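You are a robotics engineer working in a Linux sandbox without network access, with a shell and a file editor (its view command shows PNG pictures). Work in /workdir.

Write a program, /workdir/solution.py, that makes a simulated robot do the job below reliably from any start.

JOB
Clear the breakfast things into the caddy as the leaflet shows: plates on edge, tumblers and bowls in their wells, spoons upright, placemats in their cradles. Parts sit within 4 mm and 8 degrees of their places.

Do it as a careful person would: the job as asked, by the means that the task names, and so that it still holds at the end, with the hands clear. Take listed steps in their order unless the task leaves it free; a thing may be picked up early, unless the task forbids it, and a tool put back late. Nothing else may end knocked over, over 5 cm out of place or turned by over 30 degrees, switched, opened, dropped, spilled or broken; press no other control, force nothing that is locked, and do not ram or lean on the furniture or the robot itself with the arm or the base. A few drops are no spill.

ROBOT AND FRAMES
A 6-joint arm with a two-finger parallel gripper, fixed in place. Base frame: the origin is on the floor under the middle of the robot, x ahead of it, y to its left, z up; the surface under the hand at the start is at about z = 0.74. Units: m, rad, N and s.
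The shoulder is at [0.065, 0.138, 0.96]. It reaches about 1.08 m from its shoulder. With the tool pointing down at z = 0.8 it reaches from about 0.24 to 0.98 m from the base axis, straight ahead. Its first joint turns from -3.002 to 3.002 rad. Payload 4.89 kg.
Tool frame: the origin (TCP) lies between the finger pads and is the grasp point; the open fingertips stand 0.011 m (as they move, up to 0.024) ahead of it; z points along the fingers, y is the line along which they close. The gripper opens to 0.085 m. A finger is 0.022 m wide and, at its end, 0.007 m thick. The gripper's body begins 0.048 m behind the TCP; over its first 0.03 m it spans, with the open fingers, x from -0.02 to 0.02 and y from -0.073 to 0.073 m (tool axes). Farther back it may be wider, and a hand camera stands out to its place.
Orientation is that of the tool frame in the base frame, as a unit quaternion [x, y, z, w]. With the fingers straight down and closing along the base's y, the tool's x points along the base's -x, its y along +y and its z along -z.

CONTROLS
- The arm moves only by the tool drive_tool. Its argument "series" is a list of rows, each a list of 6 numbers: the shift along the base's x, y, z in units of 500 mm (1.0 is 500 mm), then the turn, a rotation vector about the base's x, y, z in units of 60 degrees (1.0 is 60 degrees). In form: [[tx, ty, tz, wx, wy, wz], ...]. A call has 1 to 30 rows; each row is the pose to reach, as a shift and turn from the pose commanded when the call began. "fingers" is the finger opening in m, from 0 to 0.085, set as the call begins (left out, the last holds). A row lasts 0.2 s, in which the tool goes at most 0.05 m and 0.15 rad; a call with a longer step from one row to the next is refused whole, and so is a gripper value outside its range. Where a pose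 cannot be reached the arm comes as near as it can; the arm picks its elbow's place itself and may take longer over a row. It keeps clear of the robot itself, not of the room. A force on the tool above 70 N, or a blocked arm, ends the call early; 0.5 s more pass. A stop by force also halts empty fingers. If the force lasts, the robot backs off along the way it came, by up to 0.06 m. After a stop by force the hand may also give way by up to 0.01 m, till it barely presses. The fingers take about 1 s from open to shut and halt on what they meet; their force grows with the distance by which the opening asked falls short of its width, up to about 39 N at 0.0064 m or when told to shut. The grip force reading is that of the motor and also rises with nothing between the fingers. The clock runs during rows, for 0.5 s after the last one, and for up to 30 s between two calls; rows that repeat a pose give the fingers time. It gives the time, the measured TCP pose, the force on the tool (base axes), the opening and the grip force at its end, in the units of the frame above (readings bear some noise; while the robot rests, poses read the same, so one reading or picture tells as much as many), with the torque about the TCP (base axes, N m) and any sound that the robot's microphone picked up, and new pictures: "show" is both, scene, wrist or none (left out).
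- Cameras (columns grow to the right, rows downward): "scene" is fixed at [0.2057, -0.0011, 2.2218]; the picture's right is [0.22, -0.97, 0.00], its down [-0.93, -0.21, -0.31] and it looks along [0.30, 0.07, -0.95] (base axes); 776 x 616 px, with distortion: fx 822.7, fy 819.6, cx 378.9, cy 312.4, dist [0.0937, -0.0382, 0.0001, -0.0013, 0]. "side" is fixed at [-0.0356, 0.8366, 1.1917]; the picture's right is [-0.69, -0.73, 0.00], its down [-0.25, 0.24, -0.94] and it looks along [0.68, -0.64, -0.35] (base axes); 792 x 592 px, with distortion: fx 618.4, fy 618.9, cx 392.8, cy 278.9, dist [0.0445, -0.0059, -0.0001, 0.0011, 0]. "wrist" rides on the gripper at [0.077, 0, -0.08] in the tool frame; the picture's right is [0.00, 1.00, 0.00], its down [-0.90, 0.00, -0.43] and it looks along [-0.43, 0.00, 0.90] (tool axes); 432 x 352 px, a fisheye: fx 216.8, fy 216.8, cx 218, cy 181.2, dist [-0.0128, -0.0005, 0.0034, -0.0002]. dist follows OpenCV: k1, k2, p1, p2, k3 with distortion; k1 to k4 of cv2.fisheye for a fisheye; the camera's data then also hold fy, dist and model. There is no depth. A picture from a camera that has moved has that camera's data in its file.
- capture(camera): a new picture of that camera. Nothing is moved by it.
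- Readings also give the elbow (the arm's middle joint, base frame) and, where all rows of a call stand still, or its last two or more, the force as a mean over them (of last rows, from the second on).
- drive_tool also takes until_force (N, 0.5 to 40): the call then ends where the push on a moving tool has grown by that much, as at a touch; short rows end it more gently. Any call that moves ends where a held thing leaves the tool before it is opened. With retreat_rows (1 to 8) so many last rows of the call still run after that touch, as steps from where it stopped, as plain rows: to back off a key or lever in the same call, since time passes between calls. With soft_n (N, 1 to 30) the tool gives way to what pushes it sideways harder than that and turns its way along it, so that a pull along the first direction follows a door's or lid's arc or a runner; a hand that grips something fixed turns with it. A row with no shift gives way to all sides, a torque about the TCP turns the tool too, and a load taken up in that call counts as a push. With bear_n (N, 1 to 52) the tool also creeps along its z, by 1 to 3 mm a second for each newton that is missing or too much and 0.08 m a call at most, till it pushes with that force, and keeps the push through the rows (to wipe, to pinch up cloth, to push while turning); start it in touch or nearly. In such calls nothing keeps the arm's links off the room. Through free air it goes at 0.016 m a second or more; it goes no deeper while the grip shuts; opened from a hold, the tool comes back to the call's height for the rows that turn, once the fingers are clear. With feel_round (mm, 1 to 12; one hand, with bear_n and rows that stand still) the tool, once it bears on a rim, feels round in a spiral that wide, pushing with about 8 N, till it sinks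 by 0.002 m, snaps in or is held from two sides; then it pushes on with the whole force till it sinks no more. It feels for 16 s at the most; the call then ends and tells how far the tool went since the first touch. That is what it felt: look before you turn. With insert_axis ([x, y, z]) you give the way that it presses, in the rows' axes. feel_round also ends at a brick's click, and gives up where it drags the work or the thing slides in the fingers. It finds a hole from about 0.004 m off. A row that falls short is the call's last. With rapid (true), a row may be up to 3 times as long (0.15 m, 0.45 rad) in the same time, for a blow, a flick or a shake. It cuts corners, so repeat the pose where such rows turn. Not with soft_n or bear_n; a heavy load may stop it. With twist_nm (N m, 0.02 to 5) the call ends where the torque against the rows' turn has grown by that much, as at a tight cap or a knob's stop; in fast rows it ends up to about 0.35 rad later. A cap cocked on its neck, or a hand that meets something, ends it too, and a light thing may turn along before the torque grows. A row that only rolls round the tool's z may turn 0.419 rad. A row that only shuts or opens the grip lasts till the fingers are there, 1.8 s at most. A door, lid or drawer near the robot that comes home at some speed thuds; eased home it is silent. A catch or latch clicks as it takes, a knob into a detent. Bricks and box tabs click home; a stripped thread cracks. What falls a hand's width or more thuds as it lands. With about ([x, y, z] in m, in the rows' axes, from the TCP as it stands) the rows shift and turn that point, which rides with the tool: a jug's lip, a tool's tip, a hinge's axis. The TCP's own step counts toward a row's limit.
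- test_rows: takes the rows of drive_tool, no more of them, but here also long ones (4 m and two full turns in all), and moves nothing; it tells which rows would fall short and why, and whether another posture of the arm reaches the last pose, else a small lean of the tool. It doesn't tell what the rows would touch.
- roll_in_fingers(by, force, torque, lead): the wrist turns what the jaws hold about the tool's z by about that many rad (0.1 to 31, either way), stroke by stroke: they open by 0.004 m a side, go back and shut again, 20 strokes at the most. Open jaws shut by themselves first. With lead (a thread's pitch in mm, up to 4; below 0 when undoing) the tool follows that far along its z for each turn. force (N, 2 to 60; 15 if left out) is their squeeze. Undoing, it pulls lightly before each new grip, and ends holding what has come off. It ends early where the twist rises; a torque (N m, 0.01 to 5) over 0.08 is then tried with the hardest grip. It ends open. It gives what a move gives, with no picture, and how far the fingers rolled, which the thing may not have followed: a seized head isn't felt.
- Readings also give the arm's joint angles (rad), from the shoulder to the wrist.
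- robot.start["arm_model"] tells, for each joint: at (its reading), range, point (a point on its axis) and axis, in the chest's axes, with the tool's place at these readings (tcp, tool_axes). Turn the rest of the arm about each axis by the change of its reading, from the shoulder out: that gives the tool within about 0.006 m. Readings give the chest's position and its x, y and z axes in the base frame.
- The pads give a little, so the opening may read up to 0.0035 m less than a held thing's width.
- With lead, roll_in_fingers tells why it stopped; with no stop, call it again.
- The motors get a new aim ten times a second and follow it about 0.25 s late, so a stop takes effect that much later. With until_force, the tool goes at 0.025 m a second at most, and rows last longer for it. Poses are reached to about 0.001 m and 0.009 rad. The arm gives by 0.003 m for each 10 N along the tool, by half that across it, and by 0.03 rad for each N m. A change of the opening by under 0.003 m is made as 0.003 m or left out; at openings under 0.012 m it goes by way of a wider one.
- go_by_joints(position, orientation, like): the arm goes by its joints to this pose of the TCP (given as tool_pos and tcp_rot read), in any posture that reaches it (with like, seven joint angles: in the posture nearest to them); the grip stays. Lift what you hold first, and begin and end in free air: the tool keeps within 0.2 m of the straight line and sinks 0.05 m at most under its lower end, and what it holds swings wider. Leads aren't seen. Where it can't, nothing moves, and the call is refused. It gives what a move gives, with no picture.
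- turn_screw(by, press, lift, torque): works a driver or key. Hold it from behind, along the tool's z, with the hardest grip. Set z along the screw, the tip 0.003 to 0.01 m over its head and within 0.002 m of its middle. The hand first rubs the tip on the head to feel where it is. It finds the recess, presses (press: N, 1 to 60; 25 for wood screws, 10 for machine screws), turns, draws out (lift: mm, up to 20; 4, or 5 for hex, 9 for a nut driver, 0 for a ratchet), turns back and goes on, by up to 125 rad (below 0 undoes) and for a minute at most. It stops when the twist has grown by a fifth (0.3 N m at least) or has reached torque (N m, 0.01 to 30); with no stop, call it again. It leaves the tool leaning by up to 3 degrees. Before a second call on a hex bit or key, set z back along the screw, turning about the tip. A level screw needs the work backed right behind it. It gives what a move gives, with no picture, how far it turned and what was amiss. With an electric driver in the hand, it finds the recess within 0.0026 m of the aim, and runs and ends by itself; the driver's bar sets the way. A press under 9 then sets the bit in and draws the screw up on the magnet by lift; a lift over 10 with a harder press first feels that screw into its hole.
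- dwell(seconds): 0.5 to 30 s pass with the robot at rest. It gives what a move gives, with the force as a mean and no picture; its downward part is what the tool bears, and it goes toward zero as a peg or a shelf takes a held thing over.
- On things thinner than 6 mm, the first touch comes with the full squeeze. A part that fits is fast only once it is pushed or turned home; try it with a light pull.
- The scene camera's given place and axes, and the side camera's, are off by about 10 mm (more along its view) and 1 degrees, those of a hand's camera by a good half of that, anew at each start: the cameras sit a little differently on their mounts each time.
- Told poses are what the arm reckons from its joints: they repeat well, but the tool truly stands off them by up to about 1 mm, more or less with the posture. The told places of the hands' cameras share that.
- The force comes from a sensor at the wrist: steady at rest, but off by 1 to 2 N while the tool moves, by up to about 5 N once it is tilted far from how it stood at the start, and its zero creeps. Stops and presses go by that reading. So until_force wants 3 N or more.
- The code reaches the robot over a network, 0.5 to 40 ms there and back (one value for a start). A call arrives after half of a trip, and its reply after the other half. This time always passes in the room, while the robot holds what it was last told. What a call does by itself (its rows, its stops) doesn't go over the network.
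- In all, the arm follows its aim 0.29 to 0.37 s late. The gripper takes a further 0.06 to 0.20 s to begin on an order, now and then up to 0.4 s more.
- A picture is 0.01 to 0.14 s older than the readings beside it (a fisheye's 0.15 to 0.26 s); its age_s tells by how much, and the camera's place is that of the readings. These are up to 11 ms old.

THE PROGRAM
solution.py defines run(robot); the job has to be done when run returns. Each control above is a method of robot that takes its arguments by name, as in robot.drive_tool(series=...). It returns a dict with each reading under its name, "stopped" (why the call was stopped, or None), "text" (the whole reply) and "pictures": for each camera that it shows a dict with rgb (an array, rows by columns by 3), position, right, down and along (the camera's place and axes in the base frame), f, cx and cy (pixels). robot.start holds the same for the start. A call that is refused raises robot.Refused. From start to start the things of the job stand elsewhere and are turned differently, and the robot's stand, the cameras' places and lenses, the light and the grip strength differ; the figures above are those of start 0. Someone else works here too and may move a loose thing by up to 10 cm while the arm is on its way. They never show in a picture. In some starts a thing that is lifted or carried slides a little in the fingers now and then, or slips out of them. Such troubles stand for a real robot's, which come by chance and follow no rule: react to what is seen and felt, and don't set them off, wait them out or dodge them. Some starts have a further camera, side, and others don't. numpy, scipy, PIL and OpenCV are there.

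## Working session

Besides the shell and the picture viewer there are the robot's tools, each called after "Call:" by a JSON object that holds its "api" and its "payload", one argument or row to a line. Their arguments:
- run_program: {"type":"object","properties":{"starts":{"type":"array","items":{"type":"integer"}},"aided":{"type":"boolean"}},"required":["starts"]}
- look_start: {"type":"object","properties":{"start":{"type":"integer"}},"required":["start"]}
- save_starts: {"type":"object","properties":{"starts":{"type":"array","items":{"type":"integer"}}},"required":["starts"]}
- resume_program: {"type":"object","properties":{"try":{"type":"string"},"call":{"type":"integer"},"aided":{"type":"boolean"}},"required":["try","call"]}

Start 0 reads:
time_s: 0.0
tool_pos: [0.5816, 0.114, 1.0646]
tcp_rot: [0.0, 1.0, 0.0, 0.0]
force: [0.0, 0.0, 0.0]
wrist_torque: [0.0, 0.0, 0.0]
width: 0.0853
grasp_force: 0.0
joint angles: [-0.038, 0.077, 0.0, 1.691, 1.768, 1.571, -0.037]
elbow: [0.0929, 0.006, 1.3838]
chest position: [0.0, 0.0001, 0.96]
chest axes: [[1.0, 0.0, 0.0], [0.0, 1.0, 0.0], [0.0, 0.0, 1.0]]
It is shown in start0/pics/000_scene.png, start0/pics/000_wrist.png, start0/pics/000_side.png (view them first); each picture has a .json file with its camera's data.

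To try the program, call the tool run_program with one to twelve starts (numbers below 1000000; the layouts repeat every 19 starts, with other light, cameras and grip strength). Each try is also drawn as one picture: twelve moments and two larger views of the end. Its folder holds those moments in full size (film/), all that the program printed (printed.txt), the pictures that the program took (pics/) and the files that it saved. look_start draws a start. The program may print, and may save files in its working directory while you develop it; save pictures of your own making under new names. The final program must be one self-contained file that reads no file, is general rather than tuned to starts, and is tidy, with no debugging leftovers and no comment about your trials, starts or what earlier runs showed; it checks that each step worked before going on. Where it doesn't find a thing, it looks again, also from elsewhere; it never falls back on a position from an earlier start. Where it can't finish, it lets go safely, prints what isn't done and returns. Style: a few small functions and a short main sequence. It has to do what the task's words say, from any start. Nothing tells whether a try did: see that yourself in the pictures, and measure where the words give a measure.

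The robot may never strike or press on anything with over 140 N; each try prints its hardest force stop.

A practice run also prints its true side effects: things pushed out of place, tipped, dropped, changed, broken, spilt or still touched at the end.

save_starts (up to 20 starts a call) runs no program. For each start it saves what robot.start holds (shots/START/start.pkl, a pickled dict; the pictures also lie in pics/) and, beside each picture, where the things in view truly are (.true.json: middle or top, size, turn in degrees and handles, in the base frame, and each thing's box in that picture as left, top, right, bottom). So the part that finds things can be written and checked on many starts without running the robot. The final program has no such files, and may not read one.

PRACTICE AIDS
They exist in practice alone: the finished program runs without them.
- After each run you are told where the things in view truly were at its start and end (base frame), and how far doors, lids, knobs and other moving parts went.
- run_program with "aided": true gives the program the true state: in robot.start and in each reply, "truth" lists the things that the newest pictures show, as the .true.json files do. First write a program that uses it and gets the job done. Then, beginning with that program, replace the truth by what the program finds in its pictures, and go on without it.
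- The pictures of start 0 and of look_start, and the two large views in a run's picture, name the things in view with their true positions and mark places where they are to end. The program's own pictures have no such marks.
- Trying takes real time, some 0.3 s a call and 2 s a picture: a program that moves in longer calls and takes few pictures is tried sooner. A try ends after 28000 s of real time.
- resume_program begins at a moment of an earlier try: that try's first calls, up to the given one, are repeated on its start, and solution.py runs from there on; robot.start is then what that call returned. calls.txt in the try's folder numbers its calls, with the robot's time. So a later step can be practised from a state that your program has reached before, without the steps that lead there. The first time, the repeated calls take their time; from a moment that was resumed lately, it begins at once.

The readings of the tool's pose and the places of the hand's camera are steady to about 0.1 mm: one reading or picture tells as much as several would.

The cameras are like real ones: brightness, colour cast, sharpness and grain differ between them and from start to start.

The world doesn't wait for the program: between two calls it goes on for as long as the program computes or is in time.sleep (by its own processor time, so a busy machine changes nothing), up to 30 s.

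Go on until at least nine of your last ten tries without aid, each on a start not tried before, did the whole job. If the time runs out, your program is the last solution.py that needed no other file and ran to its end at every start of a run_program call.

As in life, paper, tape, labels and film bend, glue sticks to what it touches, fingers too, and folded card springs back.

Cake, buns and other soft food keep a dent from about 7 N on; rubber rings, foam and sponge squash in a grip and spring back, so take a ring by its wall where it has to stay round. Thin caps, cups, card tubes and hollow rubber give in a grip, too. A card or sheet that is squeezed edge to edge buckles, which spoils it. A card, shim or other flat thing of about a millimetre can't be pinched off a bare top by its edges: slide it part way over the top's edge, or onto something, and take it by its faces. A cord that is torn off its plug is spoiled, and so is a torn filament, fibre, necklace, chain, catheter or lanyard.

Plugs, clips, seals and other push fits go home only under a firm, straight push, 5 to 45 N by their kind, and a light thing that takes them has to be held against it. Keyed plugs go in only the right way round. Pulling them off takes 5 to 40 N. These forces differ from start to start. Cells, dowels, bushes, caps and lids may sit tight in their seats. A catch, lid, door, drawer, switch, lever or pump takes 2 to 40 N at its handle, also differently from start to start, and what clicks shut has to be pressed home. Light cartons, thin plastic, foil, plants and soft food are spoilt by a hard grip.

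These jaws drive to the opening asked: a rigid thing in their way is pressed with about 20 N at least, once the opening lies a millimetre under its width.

```bash
cd /workdir; ls -laR . | head -50; cat start0/pics/*.json; nproc; free -g; python3 -c "import cv2, numpy, scipy; print(cv2.__version__, numpy.__version__, scipy.__version__)"
```

```text
.:
total 16
drwxr-xr-x  4 agent agent 4096 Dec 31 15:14 .
drwxr-xr-x 22 root  root  4096 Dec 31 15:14 ..
drwxr-xr-x  2 agent agent 4096 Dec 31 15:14 pics
drwxr-xr-x  3 agent agent 4096 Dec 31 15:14 start0

./pics:
total 8
drwxr-xr-x 2 agent agent 4096 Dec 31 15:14 .
drwxr-xr-x 4 agent agent 4096 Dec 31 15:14 ..

./start0:
total 12
drwxr-xr-x 3 agent agent 4096 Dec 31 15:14 .
drwxr-xr-x 4 agent agent 4096 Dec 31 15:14 ..
drwxr-xr-x 2 agent agent 4096 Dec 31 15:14 pics

./start0/pics:
total 1476
drwxr-xr-x 2 agent agent   4096 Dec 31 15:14 .
drwxr-xr-x 3 agent agent   4096 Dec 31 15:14 ..
-rw-r--r-- 1 agent agent    278 Jan  1  1970 000_scene.json
-rw-r--r-- 1 agent agent 713640 Jan  1  1970 000_scene.png
-rw-r--r-- 1 agent agent    278 Jan  1  1970 000_side.json
-rw-r--r-- 1 agent agent 566505 Jan  1  1970 000_side.png
-rw-r--r-- 1 agent agent    269 Jan  1  1970 000_wrist.json
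-rw-r--r-- 1 agent agent 204688 Jan  1  1970 000_wrist.png
{"position": [0.2057, -0.0011, 2.2218], "right": [0.2249, -0.9744, 0.0], "down": [-0.9255, -0.2136, -0.3129], "along": [0.3048, 0.0704, -0.9498], "f": 822.7, "cx": 378.9, "cy": 312.4, "fy": 819.6, "dist": [0.0937, -0.0382, 0.0001, -0.0013, 0], "model": "radial", "age_s": 0.064}{"position": [-0.0356, 0.8366, 1.1917], "right": [-0.6869, -0.7268, 0.0], "down": [-0.2519, 0.2381, -0.938], "along": [0.6817, -0.6443, -0.3466], "f": 618.4, "cx": 392.8, "cy": 278.9, "fy": 618.9, "dist": [0.0445, -0.0059, -0.0001, 0.0011, 0], "model": "radial", "age_s": 0.125}{"position": [0.5049, 0.1146, 1.1441], "right": [0.0, 1.0, -0.0005], "down": [0.903, 0.0002, 0.4297], "along": [0.4297, -0.0004, -0.903], "f": 216.8, "cx": 218.0, "cy": 181.2, "fy": 216.8, "dist": [-0.0128, -0.0005, 0.0034, -0.0002], "model": "fisheye", "age_s": 0.187}2
               total        used        free      shared  buff/cache   available
Mem:               3           0           3           0           0           3
Swap:              0           0           0
4.12.0 2.3.5 1.16.1
```

View /workdir/start0/pics/000_scene.png

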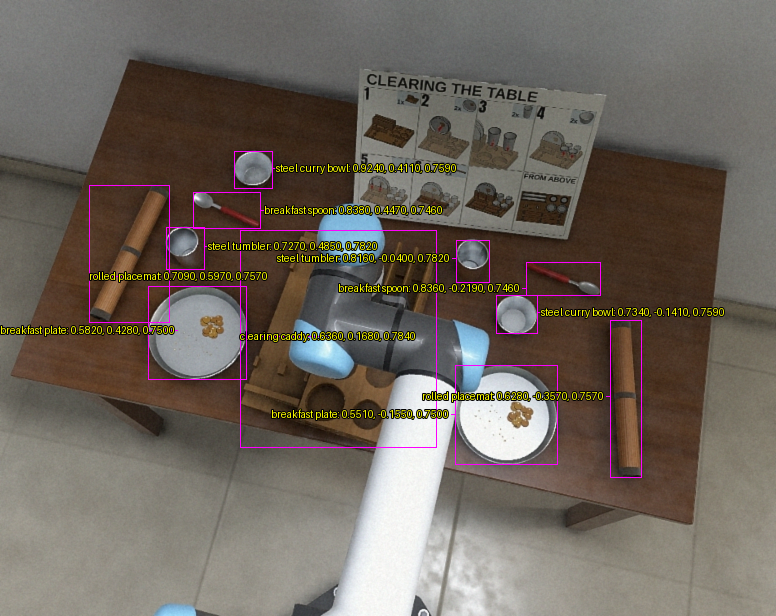

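View /workdir/start0/pics/000_wrist.png

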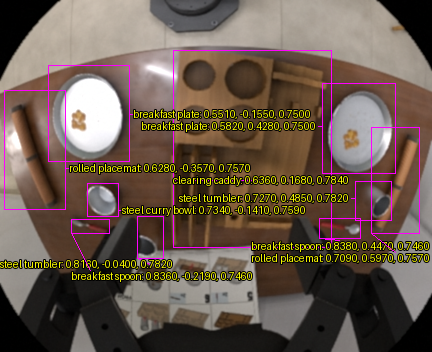

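View /workdir/start0/pics/000_side.png

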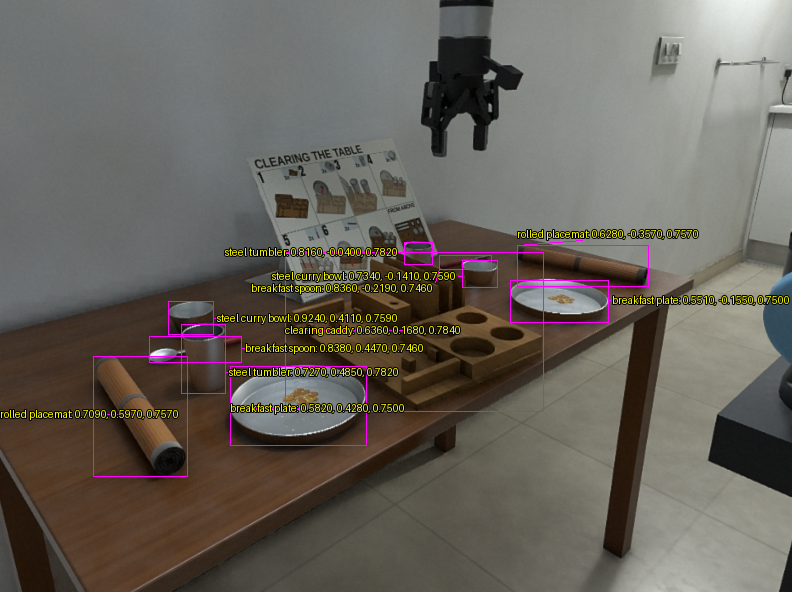

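Call:
{"api": "save_starts", "payload": {
  "starts": [0,1,2,3,4,5,6,7,8,9,10,11,12,13,14,15,16,17,18]
}}

```text
shots/0: start.pkl, pics/000_scene.true.json, pics/000_wrist.true.json, pics/000_side.true.json
shots/1: start.pkl, pics/000_scene.true.json, pics/000_wrist.true.json, pics/000_side.true.json
shots/2: start.pkl, pics/000_scene.true.json, pics/000_wrist.true.json, pics/000_side.true.json
shots/3: start.pkl, pics/000_scene.true.json, pics/000_wrist.true.json, pics/000_side.true.json
shots/4: start.pkl, pics/000_scene.true.json, pics/000_wrist.true.json, pics/000_side.true.json
shots/5: start.pkl, pics/000_scene.true.json, pics/000_wrist.true.json, pics/000_side.true.json
shots/6: start.pkl, pics/000_scene.true.json, pics/000_wrist.true.json, pics/000_side.true.json
shots/7: start.pkl, pics/000_scene.true.json, pics/000_wrist.true.json, pics/000_side.true.json
shots/8: start.pkl, pics/000_scene.true.json, pics/000_wrist.true.json, pics/000_side.true.json
shots/9: start.pkl, pics/000_scene.true.json, pics/000_wrist.true.json, pics/000_side.true.json
shots/10: start.pkl, pics/000_scene.true.json, pics/000_wrist.true.json, pics/000_side.true.json
shots/11: start.pkl, pics/000_scene.true.json, pics/000_wrist.true.json, pics/000_side.true.json
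shots/12: start.pkl, pics/000_scene.true.json, pics/000_wrist.true.json, pics/000_side.true.json
shots/13: start.pkl, pics/000_scene.true.json, pics/000_wrist.true.json, pics/000_side.true.json
shots/14: start.pkl, pics/000_scene.true.json, pics/000_wrist.true.json, pics/000_side.true.json
shots/15: start.pkl, pics/000_scene.true.json, pics/000_wrist.true.json, pics/000_side.true.json
shots/16: start.pkl, pics/000_scene.true.json, pics/000_wrist.true.json, pics/000_side.true.json
shots/17: start.pkl, pics/000_scene.true.json, pics/000_wrist.true.json, pics/000_side.true.json
shots/18: start.pkl, pics/000_scene.true.json, pics/000_wrist.true.json, pics/000_side.true.json
```

```bash
cd /workdir; ls -R shots/0; python3 -m json.tool shots/0/pics/000_scene.true.json | head -300; python3 - <<'E'
import pickle
d=pickle.load(open('shots/0/start.pkl','rb'))
for k,v in d.items():
    if k=='pictures':
        for c,p in v.items(): print(c,{a:(b if a!='rgb' else b.shape) for a,b in p.items()})
    else: print(k,v)
E
```

```text
shots/0:
pics
start.pkl

shots/0/pics:
000_scene.json
000_scene.png
000_scene.true.json
000_side.json
000_side.png
000_side.true.json
000_wrist.json
000_wrist.png
000_wrist.true.json
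{
    "time_s": 0.0,
    "things": [
        {
            "name": "clearing caddy",
            "centre": [
                0.636,
                0.168,
                0.784
            ],
            "size": [
                0.36,
                0.265,
                0.088
            ],
            "yaw": 175.0,
            "tilt": 0,
            "foot_top_z": [
                0.74,
                0.828
            ],
            "box": [
                240,
                230,
                436,
                447
            ]
        },
        {
            "name": "breakfast plate",
            "centre": [
                0.582,
                0.428,
                0.75
            ],
            "size": [
                0.18,
                0.18,
                0.02
            ],
            "yaw": -86.0,
            "tilt": 0,
            "foot_top_z": [
                0.74,
                0.76
            ],
            "box": [
                148,
                286,
                246,
                379
            ]
        },
        {
            "name": "steel curry bowl",
            "centre": [
                0.924,
                0.411,
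                0.759
            ],
            "size": [
                0.074,
                0.072,
                0.038
            ],
            "yaw": 92.0,
            "tilt": 0,
            "foot_top_z": [
                0.74,
                0.778
            ],
            "box": [
                234,
                151,
                272,
                188
            ]
        },
        {
            "name": "steel tumbler",
            "centre": [
                0.727,
                0.485,
                0.782
            ],
            "size": [
                0.058,
                0.057,
                0.085
            ],
            "yaw": -95.0,
            "tilt": 0,
            "foot_top_z": [
                0.74,
                0.825
            ],
            "box": [
                166,
                227,
                204,
                269
            ]
        },
        {
            "name": "breakfast spoon",
            "centre": [
                0.838,
                0.447,
                0.746
            ],
            "size": [
                0.145,
                0.027,
                0.012
            ],
            "yaw": 76.0,
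            "tilt": 18,
            "foot_top_z": [
                0.736,
                0.756
            ],
            "box": [
                193,
                192,
                260,
                228
            ]
        },
        {
            "name": "rolled placemat",
            "centre": [
                0.709,
                0.597,
                0.757
            ],
            "size": [
                0.28,
                0.036,
                0.036
            ],
            "yaw": -6.0,
            "tilt": 15,
            "foot_top_z": [
                0.735,
                0.779
            ],
            "box": [
                89,
                185,
                169,
                322
            ]
        },
        {
            "name": "breakfast plate",
            "centre": [
                0.551,
                -0.155,
                0.75
            ],
            "size": [
                0.18,
                0.18,
                0.02
            ],
            "yaw": -119.0,
            "tilt": 0,
            "foot_top_z": [
                0.74,
                0.76
            ],
            "box": [
                455,
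                365,
                557,
                464
            ]
        },
        {
            "name": "steel curry bowl",
            "centre": [
                0.734,
                -0.141,
                0.759
            ],
            "size": [
                0.074,
                0.072,
                0.038
            ],
            "yaw": -106.0,
            "tilt": 0,
            "foot_top_z": [
                0.74,
                0.778
            ],
            "box": [
                496,
                295,
                537,
                333
            ]
        },
        {
            "name": "steel tumbler",
            "centre": [
                0.816,
                -0.04,
                0.782
            ],
            "size": [
                0.058,
                0.057,
                0.085
            ],
            "yaw": -40.0,
            "tilt": 0,
            "foot_top_z": [
                0.74,
                0.825
            ],
            "box": [
                456,
                240,
                489,
                282
            ]
        },
        {
            "name": "breakfast spoon",
            "centre": [
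                0.836,
                -0.219,
                0.746
            ],
            "size": [
                0.145,
                0.027,
                0.012
            ],
            "yaw": -101.0,
            "tilt": 18,
            "foot_top_z": [
                0.736,
                0.756
            ],
            "box": [
                526,
                262,
                600,
                295
            ]
        },
        {
            "name": "rolled placemat",
            "centre": [
                0.628,
                -0.357,
                0.757
            ],
            "size": [
                0.28,
                0.036,
                0.036
            ],
            "yaw": 10.0,
            "tilt": 15,
            "foot_top_z": [
                0.735,
                0.779
            ],
            "box": [
                610,
                320,
                641,
                477
            ]
        }
    ]
}
stopped None
text time_s: 0.0
tool_pos: [0.5816, 0.114, 1.0646]
tcp_rot: [0.0, 1.0, 0.0, 0.0]
force: [0.0, 0.0, 0.0]
wrist_torque: [0.0, 0.0, 0.0]
width: 0.0853
grasp_force: 0.0
joint angles: [-0.038, 0.077, 0.0, 1.691, 1.768, 1.571, -0.037]
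elbow: [0.0929, 0.006, 1.3838]
chest position: [0.0, 0.0001, 0.96]
chest axes: [[1.0, 0.0, 0.0], [0.0, 1.0, 0.0], [0.0, 0.0, 1.0]]
time_s 0.0
tool_pos [0.5816, 0.114, 1.0646]
tcp_rot [0.0, 1.0, 0.0, 0.0]
force [0.0, 0.0, 0.0]
wrist_torque [0.0, 0.0, 0.0]
width 0.0853
grasp_force 0.0
joint angles [-0.038, 0.077, 0.0, 1.691, 1.768, 1.571, -0.037]
elbow [0.0929, 0.006, 1.3838]
chest position [0.0, 0.0001, 0.96]
chest axes [[1.0, 0.0, 0.0], [0.0, 1.0, 0.0], [0.0, 0.0, 1.0]]
scene {'position': array([ 2.0570e-01, -1.1000e-03,  2.2218e+00]), 'right': array([ 0.2249, -0.9744,  0.    ]), 'down': array([-0.9255, -0.2136, -0.3129]), 'along': array([ 0.3048,  0.0704, -0.9498]), 'f': 822.7, 'cx': 378.9, 'cy': 312.4, 'fy': 819.6, 'dist': array([ 0.0937, -0.0382,  0.0001, -0.0013,  0.    ]), 'model': 'radial', 'age_s': 0.064, 'rgb': (616, 776, 3)}
wrist {'position': array([0.5049, 0.1146, 1.1441]), 'right': array([ 0.e+00,  1.e+00, -5.e-04]), 'down': array([9.030e-01, 2.000e-04, 4.297e-01]), 'along': array([ 4.297e-01, -4.000e-04, -9.030e-01]), 'f': 216.8, 'cx': 218.0, 'cy': 181.2, 'fy': 216.8, 'dist': array([-0.0128, -0.0005,  0.0034, -0.0002]), 'model': 'fisheye', 'age_s': 0.187, 'rgb': (352, 432, 3)}
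side {'position': array([-0.0356,  0.8366,  1.1917]), 'right': array([-0.6869, -0.7268,  0.    ]), 'down': array([-0.2519,  0.2381, -0.938 ]), 'along': array([ 0.6817, -0.6443, -0.3466]), 'f': 618.4, 'cx': 392.8, 'cy': 278.9, 'fy': 618.9, 'dist': array([ 0.0445, -0.0059, -0.0001,  0.0011,  0.    ]), 'model': 'radial', 'age_s': 0.125, 'rgb': (592, 792, 3)}
arm_model {'at': [-0.0377, 0.07732, 0.0, 1.69122, 1.76767, 1.57132, -0.037], 'range': [[-2.96706, 2.96706], [-1.65806, 1.95477], [0.0, 0.0], [0.03491, 2.86234], [-1.15192, 4.76475], [-2.96706, 2.96706], [-3.05433, 3.05433]], 'point': [[0.06, 0.0, 0.0], [0.0652, 0.1379, 0.0], [0.0652, 0.1379, 0.0], [0.0931, 0.0058, 0.4237], [0.4771, -0.0088, 0.3467], [0.4819, 0.1182, 0.3467], [0.5818, 0.1143, 0.2466]], 'axis': [[0.0, 0.0, 1.0], [0.0377, 0.9993, 0.0], [0.0, 0.0, 0.0], [0.0377, 0.9993, 0.0], [-0.0377, -0.9993, 0.0], [-0.9993, 0.0377, 0.0008], [-0.0009, -0.0006, -1.0]], 'slides': [False, False, False, False, False, False, False], 'tcp': [0.5817, 0.1142, 0.1046], 'tool_axes': [[-1.0, 0.0007, 0.0009], [0.0007, 1.0, -0.0006], [-0.0009, -0.0006, -1.0]]}
```

```bash
cd /workdir; python3 - <<'E'
import pickle, json
for s in range(19):
    d=pickle.load(open(f'shots/{s}/start.pkl','rb'))
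    t=json.load(open(f'shots/{s}/pics/000_scene.true.json'))
    print('==',s,d['tool_pos'],d['tcp_rot'],d['chest position'],d['joint angles'],{c:(p['rgb'].shape,p['model'],round(p['f'])) for c,p in d['pictures'].items()}, d['pictures']['scene']['position'])
    for x in t['things']:
        print('   ',x['name'],x['centre'],x['size'],x['yaw'],x['tilt'],[ (k,x[k]) for k in x if k not in('name','centre','size','yaw','tilt','foot_top_z','box')])
E
```

```text
== 0 [0.5816, 0.114, 1.0646] [0.0, 1.0, 0.0, 0.0] [0.0, 0.0001, 0.96] [-0.038, 0.077, 0.0, 1.691, 1.768, 1.571, -0.037] {'scene': ((616, 776, 3), 'radial', 823), 'wrist': ((352, 432, 3), 'fisheye', 217), 'side': ((592, 792, 3), 'radial', 618)} [ 2.0570e-01 -1.1000e-03  2.2218e+00]
    clearing caddy [0.636, 0.168, 0.784] [0.36, 0.265, 0.088] 175.0 0 []
    breakfast plate [0.582, 0.428, 0.75] [0.18, 0.18, 0.02] -86.0 0 []
    steel curry bowl [0.924, 0.411, 0.759] [0.074, 0.072, 0.038] 92.0 0 []
    steel tumbler [0.727, 0.485, 0.782] [0.058, 0.057, 0.085] -95.0 0 []
    breakfast spoon [0.838, 0.447, 0.746] [0.145, 0.027, 0.012] 76.0 18 []
    rolled placemat [0.709, 0.597, 0.757] [0.28, 0.036, 0.036] -6.0 15 []
    breakfast plate [0.551, -0.155, 0.75] [0.18, 0.18, 0.02] -119.0 0 []
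    steel curry bowl [0.734, -0.141, 0.759] [0.074, 0.072, 0.038] -106.0 0 []
    steel tumbler [0.816, -0.04, 0.782] [0.058, 0.057, 0.085] -40.0 0 []
    breakfast spoon [0.836, -0.219, 0.746] [0.145, 0.027, 0.012] -101.0 18 []
    rolled placemat [0.628, -0.357, 0.757] [0.28, 0.036, 0.036] 10.0 15 []
== 1 [0.5456, 0.1274, 1.009] [0.003, 1.0, -0.001, -0.001] [-0.0, -0.0001, 0.9599] [-0.012, 0.037, 0.0, 1.881, 1.918, 1.573, -0.007] {'scene': ((616, 776, 3), 'radial', 604), 'wrist': ((352, 432, 3), 'fisheye', 217), 'side': ((592, 792, 3), 'radial', 692)} [0.2951 0.0945 1.8672]
    clearing caddy [0.641, 0.028, 0.784] [0.36, 0.265, 0.088] -90.0 0 []
    breakfast plate [0.561, 0.326, 0.75] [0.18, 0.18, 0.02] -89.0 0 []
    steel curry bowl [0.725, 0.28, 0.759] [0.074, 0.072, 0.038] -84.0 0 []
    steel tumbler [0.572, 0.569, 0.782] [0.058, 0.057, 0.085] -26.0 0 []
    breakfast spoon [0.945, 0.208, 0.746] [0.145, 0.027, 0.012] 71.0 18 []
    rolled placemat [0.615, 0.47, 0.757] [0.28, 0.036, 0.036] 0.0 15 []
    breakfast plate [0.575, -0.285, 0.75] [0.18, 0.18, 0.02] -20.0 0 []
    steel curry bowl [0.735, -0.235, 0.759] [0.074, 0.072, 0.038] -90.0 0 []
    steel tumbler [0.749, -0.356, 0.782] [0.058, 0.057, 0.085] -95.0 0 []
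    breakfast spoon [0.815, -0.296, 0.746] [0.145, 0.027, 0.012] -94.0 18 []
    rolled placemat [0.739, -0.453, 0.757] [0.28, 0.036, 0.036] -7.0 15 []
== 2 [0.4226, -0.2076, 1.0758] [0.0, 1.0, 0.0, -0.001] [0.0, 0.0001, 0.96] [-0.845, -0.216, 0.0, 1.934, 1.716, 1.573, -0.845] {'scene': ((616, 776, 3), 'radial', 628), 'wrist': ((352, 432, 3), 'fisheye', 217), 'side': ((592, 792, 3), 'radial', 669)} [ 0.3872 -0.1564  1.8777]
    clearing caddy [0.635, 0.035, 0.784] [0.36, 0.265, 0.088] -89.0 0 []
    breakfast plate [0.572, 0.329, 0.75] [0.18, 0.18, 0.02] -90.0 0 []
    steel curry bowl [0.914, 0.113, 0.759] [0.074, 0.072, 0.038] 147.0 0 []
    steel tumbler [0.877, 0.294, 0.782] [0.058, 0.057, 0.085] -168.0 0 []
    breakfast spoon [0.753, 0.343, 0.746] [0.145, 0.027, 0.012] 112.0 18 []
    rolled placemat [0.73, 0.512, 0.757] [0.28, 0.036, 0.036] 6.0 15 []
    breakfast plate [0.575, -0.285, 0.75] [0.18, 0.18, 0.02] -20.0 0 []
    steel curry bowl [0.735, -0.235, 0.759] [0.074, 0.072, 0.038] -90.0 0 []
    steel tumbler [0.744, -0.356, 0.782] [0.058, 0.057, 0.085] -87.0 0 []
    breakfast spoon [0.821, -0.201, 0.746] [0.145, 0.027, 0.012] -75.0 18 []
    rolled placemat [0.653, -0.433, 0.757] [0.28, 0.036, 0.036] 0.0 15 []
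== 3 [0.4432, 0.3256, 1.0406] [0.0, 1.0, 0.0, 0.0] [-0.0001, -0.0001, 0.9601] [0.435, 0.014, 0.0, 1.82, 1.836, 1.571, 0.435] {'scene': ((616, 776, 3), 'radial', 585), 'wrist': ((352, 432, 3), 'fisheye', 217), 'side': ((592, 792, 3), 'radial', 825)} [ 0.8365 -0.0243  1.9569]
    clearing caddy [0.723, 0.024, 0.784] [0.36, 0.265, 0.088] -91.0 0 []
    breakfast plate [0.657, 0.325, 0.75] [0.18, 0.18, 0.02] -83.0 0 []
    steel curry bowl [0.825, 0.315, 0.759] [0.074, 0.072, 0.038] -34.0 0 []
    steel tumbler [0.916, 0.191, 0.782] [0.058, 0.057, 0.085] -162.0 0 []
    breakfast spoon [1.023, 0.259, 0.746] [0.145, 0.027, 0.012] 105.0 18 []
    rolled placemat [0.805, 0.513, 0.757] [0.28, 0.036, 0.036] -6.0 15 []
    breakfast plate [0.675, -0.285, 0.75] [0.18, 0.18, 0.02] -20.0 0 []
    steel curry bowl [0.839, -0.214, 0.759] [0.074, 0.072, 0.038] -86.0 0 []
    steel tumbler [0.841, -0.371, 0.782] [0.058, 0.057, 0.085] -104.0 0 []
    breakfast spoon [0.933, -0.259, 0.746] [0.145, 0.027, 0.012] -110.0 18 []
    rolled placemat [0.755, -0.482, 0.757] [0.28, 0.036, 0.036] 14.0 15 []
== 4 [0.4295, -0.2439, 1.0141] [0.0, 1.0, 0.0, 0.0] [-0.0001, 0.0, 0.9599] [-0.89, -0.117, 0.0, 2.014, 1.899, 1.571, -0.89] {'scene': ((616, 776, 3), 'radial', 808), 'wrist': ((352, 432, 3), 'fisheye', 217), 'side': ((592, 792, 3), 'radial', 825)} [0.2118 0.2647 2.2054]
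    clearing caddy [0.71, 0.182, 0.784] [0.36, 0.265, 0.088] -90.0 0 []
    breakfast plate [0.636, 0.469, 0.75] [0.18, 0.18, 0.02] -89.0 0 []
    steel curry bowl [0.95, 0.258, 0.759] [0.074, 0.072, 0.038] 8.0 0 []
    steel tumbler [0.607, 0.711, 0.782] [0.058, 0.057, 0.085] 129.0 0 []
    breakfast spoon [0.955, 0.448, 0.746] [0.145, 0.027, 0.012] 71.0 18 []
    rolled placemat [0.648, 0.622, 0.757] [0.28, 0.036, 0.036] 1.0 15 []
    breakfast plate [0.625, -0.135, 0.75] [0.18, 0.18, 0.02] -20.0 0 []
    steel curry bowl [0.795, -0.088, 0.759] [0.074, 0.072, 0.038] -88.0 0 []
    steel tumbler [0.784, -0.199, 0.782] [0.058, 0.057, 0.085] -95.0 0 []
    breakfast spoon [0.881, -0.133, 0.746] [0.145, 0.027, 0.012] -92.0 18 []
    rolled placemat [0.708, -0.312, 0.757] [0.28, 0.036, 0.036] 4.0 15 []
== 5 [0.3513, 0.27, 1.0751] [0.0, 1.0, 0.001, 0.0] [-0.0, -0.0001, 0.9601] [0.403, -0.274, 0.0, 1.977, 1.703, 1.569, 0.401] {'scene': ((616, 776, 3), 'radial', 660), 'wrist': ((352, 432, 3), 'fisheye', 217), 'side': ((592, 792, 3), 'radial', 698)} [0.3281 0.145  1.8709]
    clearing caddy [0.608, 0.12, 0.784] [0.36, 0.265, 0.088] -90.0 0 []
    breakfast plate [0.491, 0.422, 0.75] [0.18, 0.18, 0.02] -7.0 0 []
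    steel curry bowl [0.852, 0.259, 0.759] [0.074, 0.072, 0.038] 87.0 0 []
    steel tumbler [0.692, 0.423, 0.782] [0.058, 0.057, 0.085] -82.0 0 []
    breakfast spoon [0.788, 0.44, 0.746] [0.145, 0.027, 0.012] 119.0 18 []
    rolled placemat [0.548, 0.598, 0.757] [0.28, 0.036, 0.036] 3.0 15 []
    breakfast plate [0.525, -0.185, 0.75] [0.18, 0.18, 0.02] -20.0 0 []
    steel curry bowl [0.692, -0.142, 0.759] [0.074, 0.072, 0.038] -94.0 0 []
    steel tumbler [0.692, -0.24, 0.782] [0.058, 0.057, 0.085] -69.0 0 []
    breakfast spoon [0.774, -0.204, 0.746] [0.145, 0.027, 0.012] -95.0 18 []
    rolled placemat [0.575, -0.349, 0.757] [0.28, 0.036, 0.036] -1.0 15 []
== 6 [0.3797, -0.2535, 1.0561] [0.0, 1.0, 0.0, 0.0] [0.0001, -0.0001, 0.96] [-1.005, -0.236, 0.0, 2.0, 1.765, 1.571, -1.005] {'scene': ((616, 776, 3), 'radial', 636), 'wrist': ((352, 432, 3), 'fisheye', 217), 'side': ((592, 792, 3), 'radial', 648)} [0.3422 0.0945 1.8471]
    clearing caddy [0.7, -0.016, 0.784] [0.36, 0.265, 0.088] -89.0 0 []
    breakfast plate [0.597, 0.28, 0.75] [0.18, 0.18, 0.02] -2.0 0 []
    steel curry bowl [0.749, 0.226, 0.759] [0.074, 0.072, 0.038] -102.0 0 []
    steel tumbler [1.008, 0.216, 0.782] [0.058, 0.057, 0.085] -84.0 0 []
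    breakfast spoon [0.884, 0.285, 0.746] [0.145, 0.027, 0.012] 82.0 18 []
    rolled placemat [0.715, 0.446, 0.757] [0.28, 0.036, 0.036] 3.0 15 []
    breakfast plate [0.625, -0.335, 0.75] [0.18, 0.18, 0.02] -20.0 0 []
    steel curry bowl [0.899, -0.052, 0.759] [0.074, 0.072, 0.038] 80.0 0 []
    steel tumbler [0.793, -0.363, 0.782] [0.058, 0.057, 0.085] -100.0 0 []
    breakfast spoon [0.869, -0.308, 0.746] [0.145, 0.027, 0.012] -95.0 18 []
    rolled placemat [0.662, -0.514, 0.757] [0.28, 0.036, 0.036] -4.0 15 []
== 7 [0.4337, -0.3216, 1.0636] [0.0, 1.0, 0.0, 0.0] [-0.0, -0.0, 0.9602] [-0.986, -0.023, 0.0, 1.796, 1.773, 1.571, -0.986] {'scene': ((616, 776, 3), 'radial', 619), 'wrist': ((352, 432, 3), 'fisheye', 217), 'side': ((592, 792, 3), 'radial', 638)} [ 0.3852 -0.0392  1.8847]
    clearing caddy [0.575, 0.179, 0.784] [0.36, 0.265, 0.088] -93.0 0 []
    breakfast plate [0.525, 0.475, 0.75] [0.18, 0.18, 0.02] -90.0 0 []
    steel curry bowl [0.678, 0.515, 0.759] [0.074, 0.072, 0.038] 5.0 0 []
    steel tumbler [0.849, 0.289, 0.782] [0.058, 0.057, 0.085] -167.0 0 []
    breakfast spoon [0.753, 0.395, 0.746] [0.145, 0.027, 0.012] 89.0 18 []
    rolled placemat [0.566, 0.618, 0.757] [0.28, 0.036, 0.036] 3.0 15 []
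    breakfast plate [0.525, -0.135, 0.75] [0.18, 0.18, 0.02] -20.0 0 []
    steel curry bowl [0.688, -0.073, 0.759] [0.074, 0.072, 0.038] -90.0 0 []
    steel tumbler [0.689, -0.181, 0.782] [0.058, 0.057, 0.085] -96.0 0 []
    breakfast spoon [0.76, -0.065, 0.746] [0.145, 0.027, 0.012] -91.0 18 []
    rolled placemat [0.648, -0.334, 0.757] [0.28, 0.036, 0.036] -9.0 15 []
== 8 [0.5315, -0.2651, 1.0033] [0.0, 1.0, 0.0, 0.0] [0.0, -0.0, 0.9601] [-0.763, 0.133, 0.0, 1.792, 1.925, 1.571, -0.763] {'scene': ((616, 776, 3), 'radial', 524), 'wrist': ((352, 432, 3), 'fisheye', 217), 'side': ((592, 792, 3), 'radial', 775)} [ 0.3045 -0.2787  1.8935]
    clearing caddy [0.559, -0.029, 0.784] [0.36, 0.265, 0.088] 15.0 0 []
    breakfast plate [0.453, 0.27, 0.75] [0.18, 0.18, 0.02] -95.0 0 []
    steel curry bowl [0.609, 0.277, 0.759] [0.074, 0.072, 0.038] -80.0 0 []
    steel tumbler [0.85, 0.142, 0.782] [0.058, 0.057, 0.085] 164.0 0 []
    breakfast spoon [0.733, 0.297, 0.746] [0.145, 0.027, 0.012] 71.0 18 []
    rolled placemat [0.596, 0.412, 0.757] [0.28, 0.036, 0.036] 1.0 15 []
    breakfast plate [0.475, -0.335, 0.75] [0.18, 0.18, 0.02] -20.0 0 []
    steel curry bowl [0.642, -0.3, 0.759] [0.074, 0.072, 0.038] -92.0 0 []
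    steel tumbler [0.498, -0.584, 0.782] [0.058, 0.057, 0.085] 147.0 0 []
    breakfast spoon [0.73, -0.325, 0.746] [0.145, 0.027, 0.012] -80.0 18 []
    rolled placemat [0.515, -0.486, 0.757] [0.28, 0.036, 0.036] 1.0 15 []
    leaflet [0.891, -0.156, 0.873] [0.42, 0.193, 0.265] -93.0 0 []
== 9 [0.4891, -0.319, 1.0062] [0.001, 1.0, 0.002, -0.001] [0.0, 0.0001, 0.9599] [-0.894, 0.117, 0.0, 1.801, 1.915, 1.571, -0.89] {'scene': ((616, 776, 3), 'radial', 691), 'wrist': ((352, 432, 3), 'fisheye', 217), 'side': ((592, 792, 3), 'radial', 794)} [0.1153 0.6671 2.0549]
    clearing caddy [0.52, -0.022, 0.784] [0.36, 0.265, 0.088] -87.0 0 []
    breakfast plate [0.457, 0.274, 0.75] [0.18, 0.18, 0.02] -90.0 0 []
    steel curry bowl [0.608, 0.231, 0.759] [0.074, 0.072, 0.038] -92.0 0 []
    steel tumbler [0.458, 0.515, 0.782] [0.058, 0.057, 0.085] -30.0 0 []
    breakfast spoon [0.782, 0.23, 0.746] [0.145, 0.027, 0.012] 105.0 18 []
    rolled placemat [0.562, 0.406, 0.757] [0.28, 0.036, 0.036] 1.0 15 []
    breakfast plate [0.442, -0.337, 0.75] [0.18, 0.18, 0.02] 173.0 0 []
    steel curry bowl [0.634, -0.298, 0.759] [0.074, 0.072, 0.038] -89.0 0 []
    steel tumbler [0.521, -0.569, 0.782] [0.058, 0.057, 0.085] -9.0 0 []
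    breakfast spoon [0.715, -0.343, 0.746] [0.145, 0.027, 0.012] -82.0 18 []
    rolled placemat [0.533, -0.49, 0.757] [0.28, 0.036, 0.036] -2.0 15 []
    leaflet [0.862, -0.247, 0.873] [0.42, 0.193, 0.265] -91.0 0 []
== 10 [0.5149, 0.2216, 1.0014] [0.0, 1.0, 0.0, 0.0] [-0.0001, -0.0001, 0.9601] [0.185, 0.052, 0.0, 1.887, 1.939, 1.571, 0.185] {'scene': ((616, 776, 3), 'radial', 581), 'wrist': ((352, 432, 3), 'fisheye', 217), 'side': ((592, 792, 3), 'radial', 712)} [0.3145 0.1911 1.8835]
    clearing caddy [0.641, 0.075, 0.784] [0.36, 0.265, 0.088] -88.0 0 []
    breakfast plate [0.572, 0.372, 0.75] [0.18, 0.18, 0.02] -95.0 0 []
    steel curry bowl [0.687, 0.604, 0.759] [0.074, 0.072, 0.038] 86.0 0 []
    steel tumbler [0.897, 0.296, 0.782] [0.058, 0.057, 0.085] 131.0 0 []
    breakfast spoon [0.736, 0.37, 0.746] [0.145, 0.027, 0.012] 94.0 18 []
    rolled placemat [0.625, 0.512, 0.757] [0.28, 0.036, 0.036] 0.0 15 []
    breakfast plate [0.562, -0.225, 0.75] [0.18, 0.18, 0.02] -93.0 0 []
    steel curry bowl [0.735, -0.203, 0.759] [0.074, 0.072, 0.038] -72.0 0 []
    steel tumbler [0.74, -0.301, 0.782] [0.058, 0.057, 0.085] -104.0 0 []
    breakfast spoon [0.821, -0.234, 0.746] [0.145, 0.027, 0.012] -93.0 18 []
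    rolled placemat [0.655, -0.407, 0.757] [0.28, 0.036, 0.036] 6.0 15 []
== 11 [0.5599, 0.0142, 1.0226] [0.001, 1.0, -0.001, -0.001] [0.0, 0.0, 0.9601] [-0.243, 0.021, 0.0, 1.861, 1.881, 1.573, -0.241] {'scene': ((616, 776, 3), 'radial', 514), 'wrist': ((352, 432, 3), 'fisheye', 217), 'side': ((592, 792, 3), 'radial', 653)} [ 0.2921 -0.1306  1.9009]
    clearing caddy [0.492, 0.082, 0.784] [0.36, 0.265, 0.088] 88.0 0 []
    breakfast plate [0.447, 0.383, 0.75] [0.18, 0.18, 0.02] -91.0 0 []
    steel curry bowl [0.864, 0.373, 0.759] [0.074, 0.072, 0.038] -126.0 0 []
    steel tumbler [0.601, 0.369, 0.782] [0.058, 0.057, 0.085] -94.0 0 []
    breakfast spoon [0.757, 0.298, 0.746] [0.145, 0.027, 0.012] 95.0 18 []
    rolled placemat [0.551, 0.54, 0.757] [0.28, 0.036, 0.036] -6.0 15 []
    breakfast plate [0.466, -0.216, 0.75] [0.18, 0.18, 0.02] -6.0 0 []
    steel curry bowl [0.634, -0.164, 0.759] [0.074, 0.072, 0.038] -97.0 0 []
    steel tumbler [0.636, -0.302, 0.782] [0.058, 0.057, 0.085] -87.0 0 []
    breakfast spoon [0.715, -0.217, 0.746] [0.145, 0.027, 0.012] -88.0 18 []
    rolled placemat [0.496, -0.421, 0.757] [0.28, 0.036, 0.036] 19.0 15 []
    leaflet [0.884, -0.047, 0.873] [0.42, 0.193, 0.265] -99.0 0 []
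== 12 [0.5363, 0.2683, 1.0517] [0.0, 1.0, 0.0, 0.001] [0.0, 0.0001, 0.96] [0.265, 0.113, 0.0, 1.686, 1.799, 1.573, 0.265] {'scene': ((616, 776, 3), 'radial', 657), 'wrist': ((352, 432, 3), 'fisheye', 217), 'side': ((592, 792, 3), 'radial', 648)} [0.4625 0.2399 1.944 ]
    clearing caddy [0.731, 0.068, 0.784] [0.36, 0.265, 0.088] -88.0 0 []
    breakfast plate [0.622, 0.377, 0.75] [0.18, 0.18, 0.02] -88.0 0 []
    steel curry bowl [0.778, 0.352, 0.759] [0.074, 0.072, 0.038] -85.0 0 []
    steel tumbler [0.783, 0.451, 0.782] [0.058, 0.057, 0.085] -92.0 0 []
    breakfast spoon [0.872, 0.384, 0.746] [0.145, 0.027, 0.012] 79.0 18 []
    rolled placemat [0.729, 0.563, 0.757] [0.28, 0.036, 0.036] -16.0 15 []
    breakfast plate [0.6, -0.235, 0.75] [0.18, 0.18, 0.02] 89.0 0 []
    steel curry bowl [0.759, -0.177, 0.759] [0.074, 0.072, 0.038] -77.0 0 []
    steel tumbler [0.776, -0.28, 0.782] [0.058, 0.057, 0.085] 28.0 0 []
    breakfast spoon [0.851, -0.247, 0.746] [0.145, 0.027, 0.012] -92.0 18 []
    rolled placemat [0.71, -0.418, 0.757] [0.28, 0.036, 0.036] 17.0 15 []
== 13 [0.5613, -0.2048, 1.0819] [0.001, 1.0, 0.0, 0.0] [0.0, 0.0, 0.96] [-0.637, 0.087, 0.0, 1.635, 1.724, 1.571, -0.637] {'scene': ((616, 776, 3), 'radial', 731), 'wrist': ((352, 432, 3), 'fisheye', 217), 'side': ((592, 792, 3), 'radial', 825)} [0.3571 0.1207 1.8824]
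    clearing caddy [0.758, 0.07, 0.784] [0.36, 0.265, 0.088] -90.0 0 []
    breakfast plate [0.681, 0.365, 0.75] [0.18, 0.18, 0.02] -5.0 0 []
    steel curry bowl [0.958, 0.169, 0.759] [0.074, 0.072, 0.038] 167.0 0 []
    steel tumbler [0.838, 0.352, 0.782] [0.058, 0.057, 0.085] -114.0 0 []
    breakfast spoon [0.95, 0.364, 0.746] [0.145, 0.027, 0.012] 123.0 18 []
    rolled placemat [0.831, 0.529, 0.757] [0.28, 0.036, 0.036] 12.0 15 []
    breakfast plate [0.675, -0.235, 0.75] [0.18, 0.18, 0.02] -20.0 0 []
    steel curry bowl [0.841, -0.213, 0.759] [0.074, 0.072, 0.038] -91.0 0 []
    steel tumbler [0.846, -0.325, 0.782] [0.058, 0.057, 0.085] -91.0 0 []
    breakfast spoon [0.949, -0.204, 0.746] [0.145, 0.027, 0.012] -84.0 18 []
    rolled placemat [0.769, -0.406, 0.757] [0.28, 0.036, 0.036] -2.0 15 []
== 14 [0.6068, -0.1017, 1.048] [-0.002, 1.0, -0.001, -0.001] [0.0, -0.0002, 0.96] [-0.426, 0.14, 0.0, 1.665, 1.803, 1.574, -0.428] {'scene': ((616, 776, 3), 'radial', 561), 'wrist': ((352, 432, 3), 'fisheye', 217), 'side': ((592, 792, 3), 'radial', 689)} [ 0.6993 -0.0803  1.9004]
    clearing caddy [0.658, 0.07, 0.784] [0.36, 0.265, 0.088] -90.0 0 []
    breakfast plate [0.557, 0.36, 0.75] [0.18, 0.18, 0.02] 90.0 0 []
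    steel curry bowl [0.713, 0.348, 0.759] [0.074, 0.072, 0.038] -85.0 0 []
    steel tumbler [0.903, 0.305, 0.782] [0.058, 0.057, 0.085] -118.0 0 []
    breakfast spoon [0.805, 0.378, 0.746] [0.145, 0.027, 0.012] 79.0 18 []
    rolled placemat [0.663, 0.556, 0.757] [0.28, 0.036, 0.036] 0.0 15 []
    breakfast plate [0.575, -0.235, 0.75] [0.18, 0.18, 0.02] -20.0 0 []
    steel curry bowl [0.735, -0.185, 0.759] [0.074, 0.072, 0.038] -90.0 0 []
    steel tumbler [0.753, -0.293, 0.782] [0.058, 0.057, 0.085] -89.0 0 []
    breakfast spoon [0.825, -0.261, 0.746] [0.145, 0.027, 0.012] -88.0 18 []
    rolled placemat [0.61, -0.408, 0.757] [0.28, 0.036, 0.036] 1.0 15 []
    leaflet [0.98, 0.014, 0.873] [0.42, 0.193, 0.265] -94.0 0 []
== 15 [0.561, 0.0121, 1.0856] [0.0, 1.0, 0.0, 0.001] [-0.0, -0.0, 0.9601] [-0.246, -0.012, 0.0, 1.73, 1.719, 1.571, -0.246] {'scene': ((616, 776, 3), 'radial', 613), 'wrist': ((352, 432, 3), 'fisheye', 217), 'side': ((592, 792, 3), 'radial', 653)} [ 0.3976 -0.1767  1.8814]
    clearing caddy [0.707, 0.079, 0.784] [0.36, 0.265, 0.088] -95.0 0 []
    breakfast plate [0.575, 0.375, 0.75] [0.18, 0.18, 0.02] -90.0 0 []
    steel curry bowl [0.729, 0.369, 0.759] [0.074, 0.072, 0.038] 46.0 0 []
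    steel tumbler [0.92, 0.229, 0.782] [0.058, 0.057, 0.085] -57.0 0 []
    breakfast spoon [0.889, 0.363, 0.746] [0.145, 0.027, 0.012] 91.0 18 []
    rolled placemat [0.648, 0.539, 0.757] [0.28, 0.036, 0.036] -14.0 15 []
    breakfast plate [0.559, -0.236, 0.75] [0.18, 0.18, 0.02] 10.0 0 []
    steel curry bowl [0.74, -0.194, 0.759] [0.074, 0.072, 0.038] -90.0 0 []
    steel tumbler [0.715, -0.296, 0.782] [0.058, 0.057, 0.085] -21.0 0 []
    breakfast spoon [0.867, -0.228, 0.746] [0.145, 0.027, 0.012] -94.0 18 []
    rolled placemat [0.612, -0.422, 0.757] [0.28, 0.036, 0.036] -12.0 15 []
== 16 [0.5579, 0.0558, 1.0383] [0.0, 1.0, 0.0, 0.0] [0.0, 0.0001, 0.96] [-0.159, 0.012, 0.0, 1.829, 1.841, 1.571, -0.159] {'scene': ((616, 776, 3), 'radial', 823), 'wrist': ((352, 432, 3), 'fisheye', 217), 'side': ((592, 792, 3), 'radial', 722)} [ 0.2576 -0.0628  2.214 ]
    clearing caddy [0.605, 0.122, 0.784] [0.36, 0.265, 0.088] -92.0 0 []
    breakfast plate [0.52, 0.423, 0.75] [0.18, 0.18, 0.02] -97.0 0 []
    steel curry bowl [0.68, 0.37, 0.759] [0.074, 0.072, 0.038] -14.0 0 []
    steel tumbler [0.818, 0.23, 0.782] [0.058, 0.057, 0.085] 78.0 0 []
    breakfast spoon [0.855, 0.383, 0.746] [0.145, 0.027, 0.012] 97.0 18 []
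    rolled placemat [0.598, 0.593, 0.757] [0.28, 0.036, 0.036] -11.0 15 []
    breakfast plate [0.514, -0.181, 0.75] [0.18, 0.18, 0.02] 83.0 0 []
    steel curry bowl [0.681, -0.146, 0.759] [0.074, 0.072, 0.038] -94.0 0 []
    steel tumbler [0.669, -0.235, 0.782] [0.058, 0.057, 0.085] -89.0 0 []
    breakfast spoon [0.785, -0.18, 0.746] [0.145, 0.027, 0.012] -83.0 18 []
    rolled placemat [0.604, -0.337, 0.757] [0.28, 0.036, 0.036] -6.0 15 []
== 17 [0.5001, 0.2416, 1.0216] [0.0, 1.0, 0.0, 0.0] [0.0001, -0.0001, 0.9601] [0.232, 0.026, 0.0, 1.859, 1.885, 1.571, 0.232] {'scene': ((616, 776, 3), 'radial', 582), 'wrist': ((352, 432, 3), 'fisheye', 217), 'side': ((592, 792, 3), 'radial', 825)} [0.3656 0.2227 1.9028]
    clearing caddy [0.626, 0.039, 0.784] [0.36, 0.265, 0.088] -169.0 0 []
    breakfast plate [0.51, 0.325, 0.75] [0.18, 0.18, 0.02] -92.0 0 []
    steel curry bowl [0.681, 0.32, 0.759] [0.074, 0.072, 0.038] -85.0 0 []
    steel tumbler [0.572, 0.549, 0.782] [0.058, 0.057, 0.085] 22.0 0 []
    breakfast spoon [0.826, 0.298, 0.746] [0.145, 0.027, 0.012] 62.0 18 []
    rolled placemat [0.575, 0.462, 0.757] [0.28, 0.036, 0.036] 0.0 15 []
    breakfast plate [0.524, -0.302, 0.75] [0.18, 0.18, 0.02] -90.0 0 []
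    steel curry bowl [0.689, -0.204, 0.759] [0.074, 0.072, 0.038] -91.0 0 []
    steel tumbler [0.673, -0.349, 0.782] [0.058, 0.057, 0.085] -58.0 0 []
    breakfast spoon [0.801, -0.312, 0.746] [0.145, 0.027, 0.012] -89.0 18 []
    rolled placemat [0.591, -0.458, 0.757] [0.28, 0.036, 0.036] -10.0 15 []
== 18 [0.5522, 0.0961, 1.0443] [0.001, 1.0, 0.0, 0.0] [0.0001, 0.0001, 0.96] [-0.079, 0.009, 0.0, 1.815, 1.824, 1.571, -0.075] {'scene': ((616, 776, 3), 'radial', 578), 'wrist': ((352, 432, 3), 'fisheye', 217), 'side': ((592, 792, 3), 'radial', 825)} [0.7782 0.3013 1.8745]
    clearing caddy [0.623, 0.131, 0.784] [0.36, 0.265, 0.088] -93.0 0 []
    breakfast plate [0.525, 0.425, 0.75] [0.18, 0.18, 0.02] -90.0 0 []
    steel curry bowl [0.684, 0.414, 0.759] [0.074, 0.072, 0.038] -9.0 0 []
    steel tumbler [0.838, 0.401, 0.782] [0.058, 0.057, 0.085] 64.0 0 []
    breakfast spoon [0.765, 0.435, 0.746] [0.145, 0.027, 0.012] 90.0 18 []
    rolled placemat [0.554, 0.591, 0.757] [0.28, 0.036, 0.036] 0.0 15 []
    breakfast plate [0.525, -0.185, 0.75] [0.18, 0.18, 0.02] -20.0 0 []
    steel curry bowl [0.685, -0.135, 0.759] [0.074, 0.072, 0.038] -90.0 0 []
    steel tumbler [0.693, -0.248, 0.782] [0.058, 0.057, 0.085] -86.0 0 []
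    breakfast spoon [0.758, -0.239, 0.746] [0.145, 0.027, 0.012] -92.0 18 []
    rolled placemat [0.598, -0.38, 0.757] [0.28, 0.036, 0.036] 12.0 15 []
```

```bash
cd /workdir; mkdir -p v; python3 - <<'E'
import cv2, numpy as np
for c in ['scene','side']:
  for g in range(0,19,6):
    ims=[cv2.resize(cv2.imread(f'shots/{s}/pics/000_{c}.png'),(640,500),interpolation=cv2.INTER_AREA) for s in range(g,min(g+6,19))]
    while len(ims)<6: ims.append(np.zeros_like(ims[0]))
    cv2.imwrite(f'v/{c}_{g}.png',np.vstack([np.hstack(ims[:3]),np.hstack(ims[3:])]))
E
```

```text
(no output)
```

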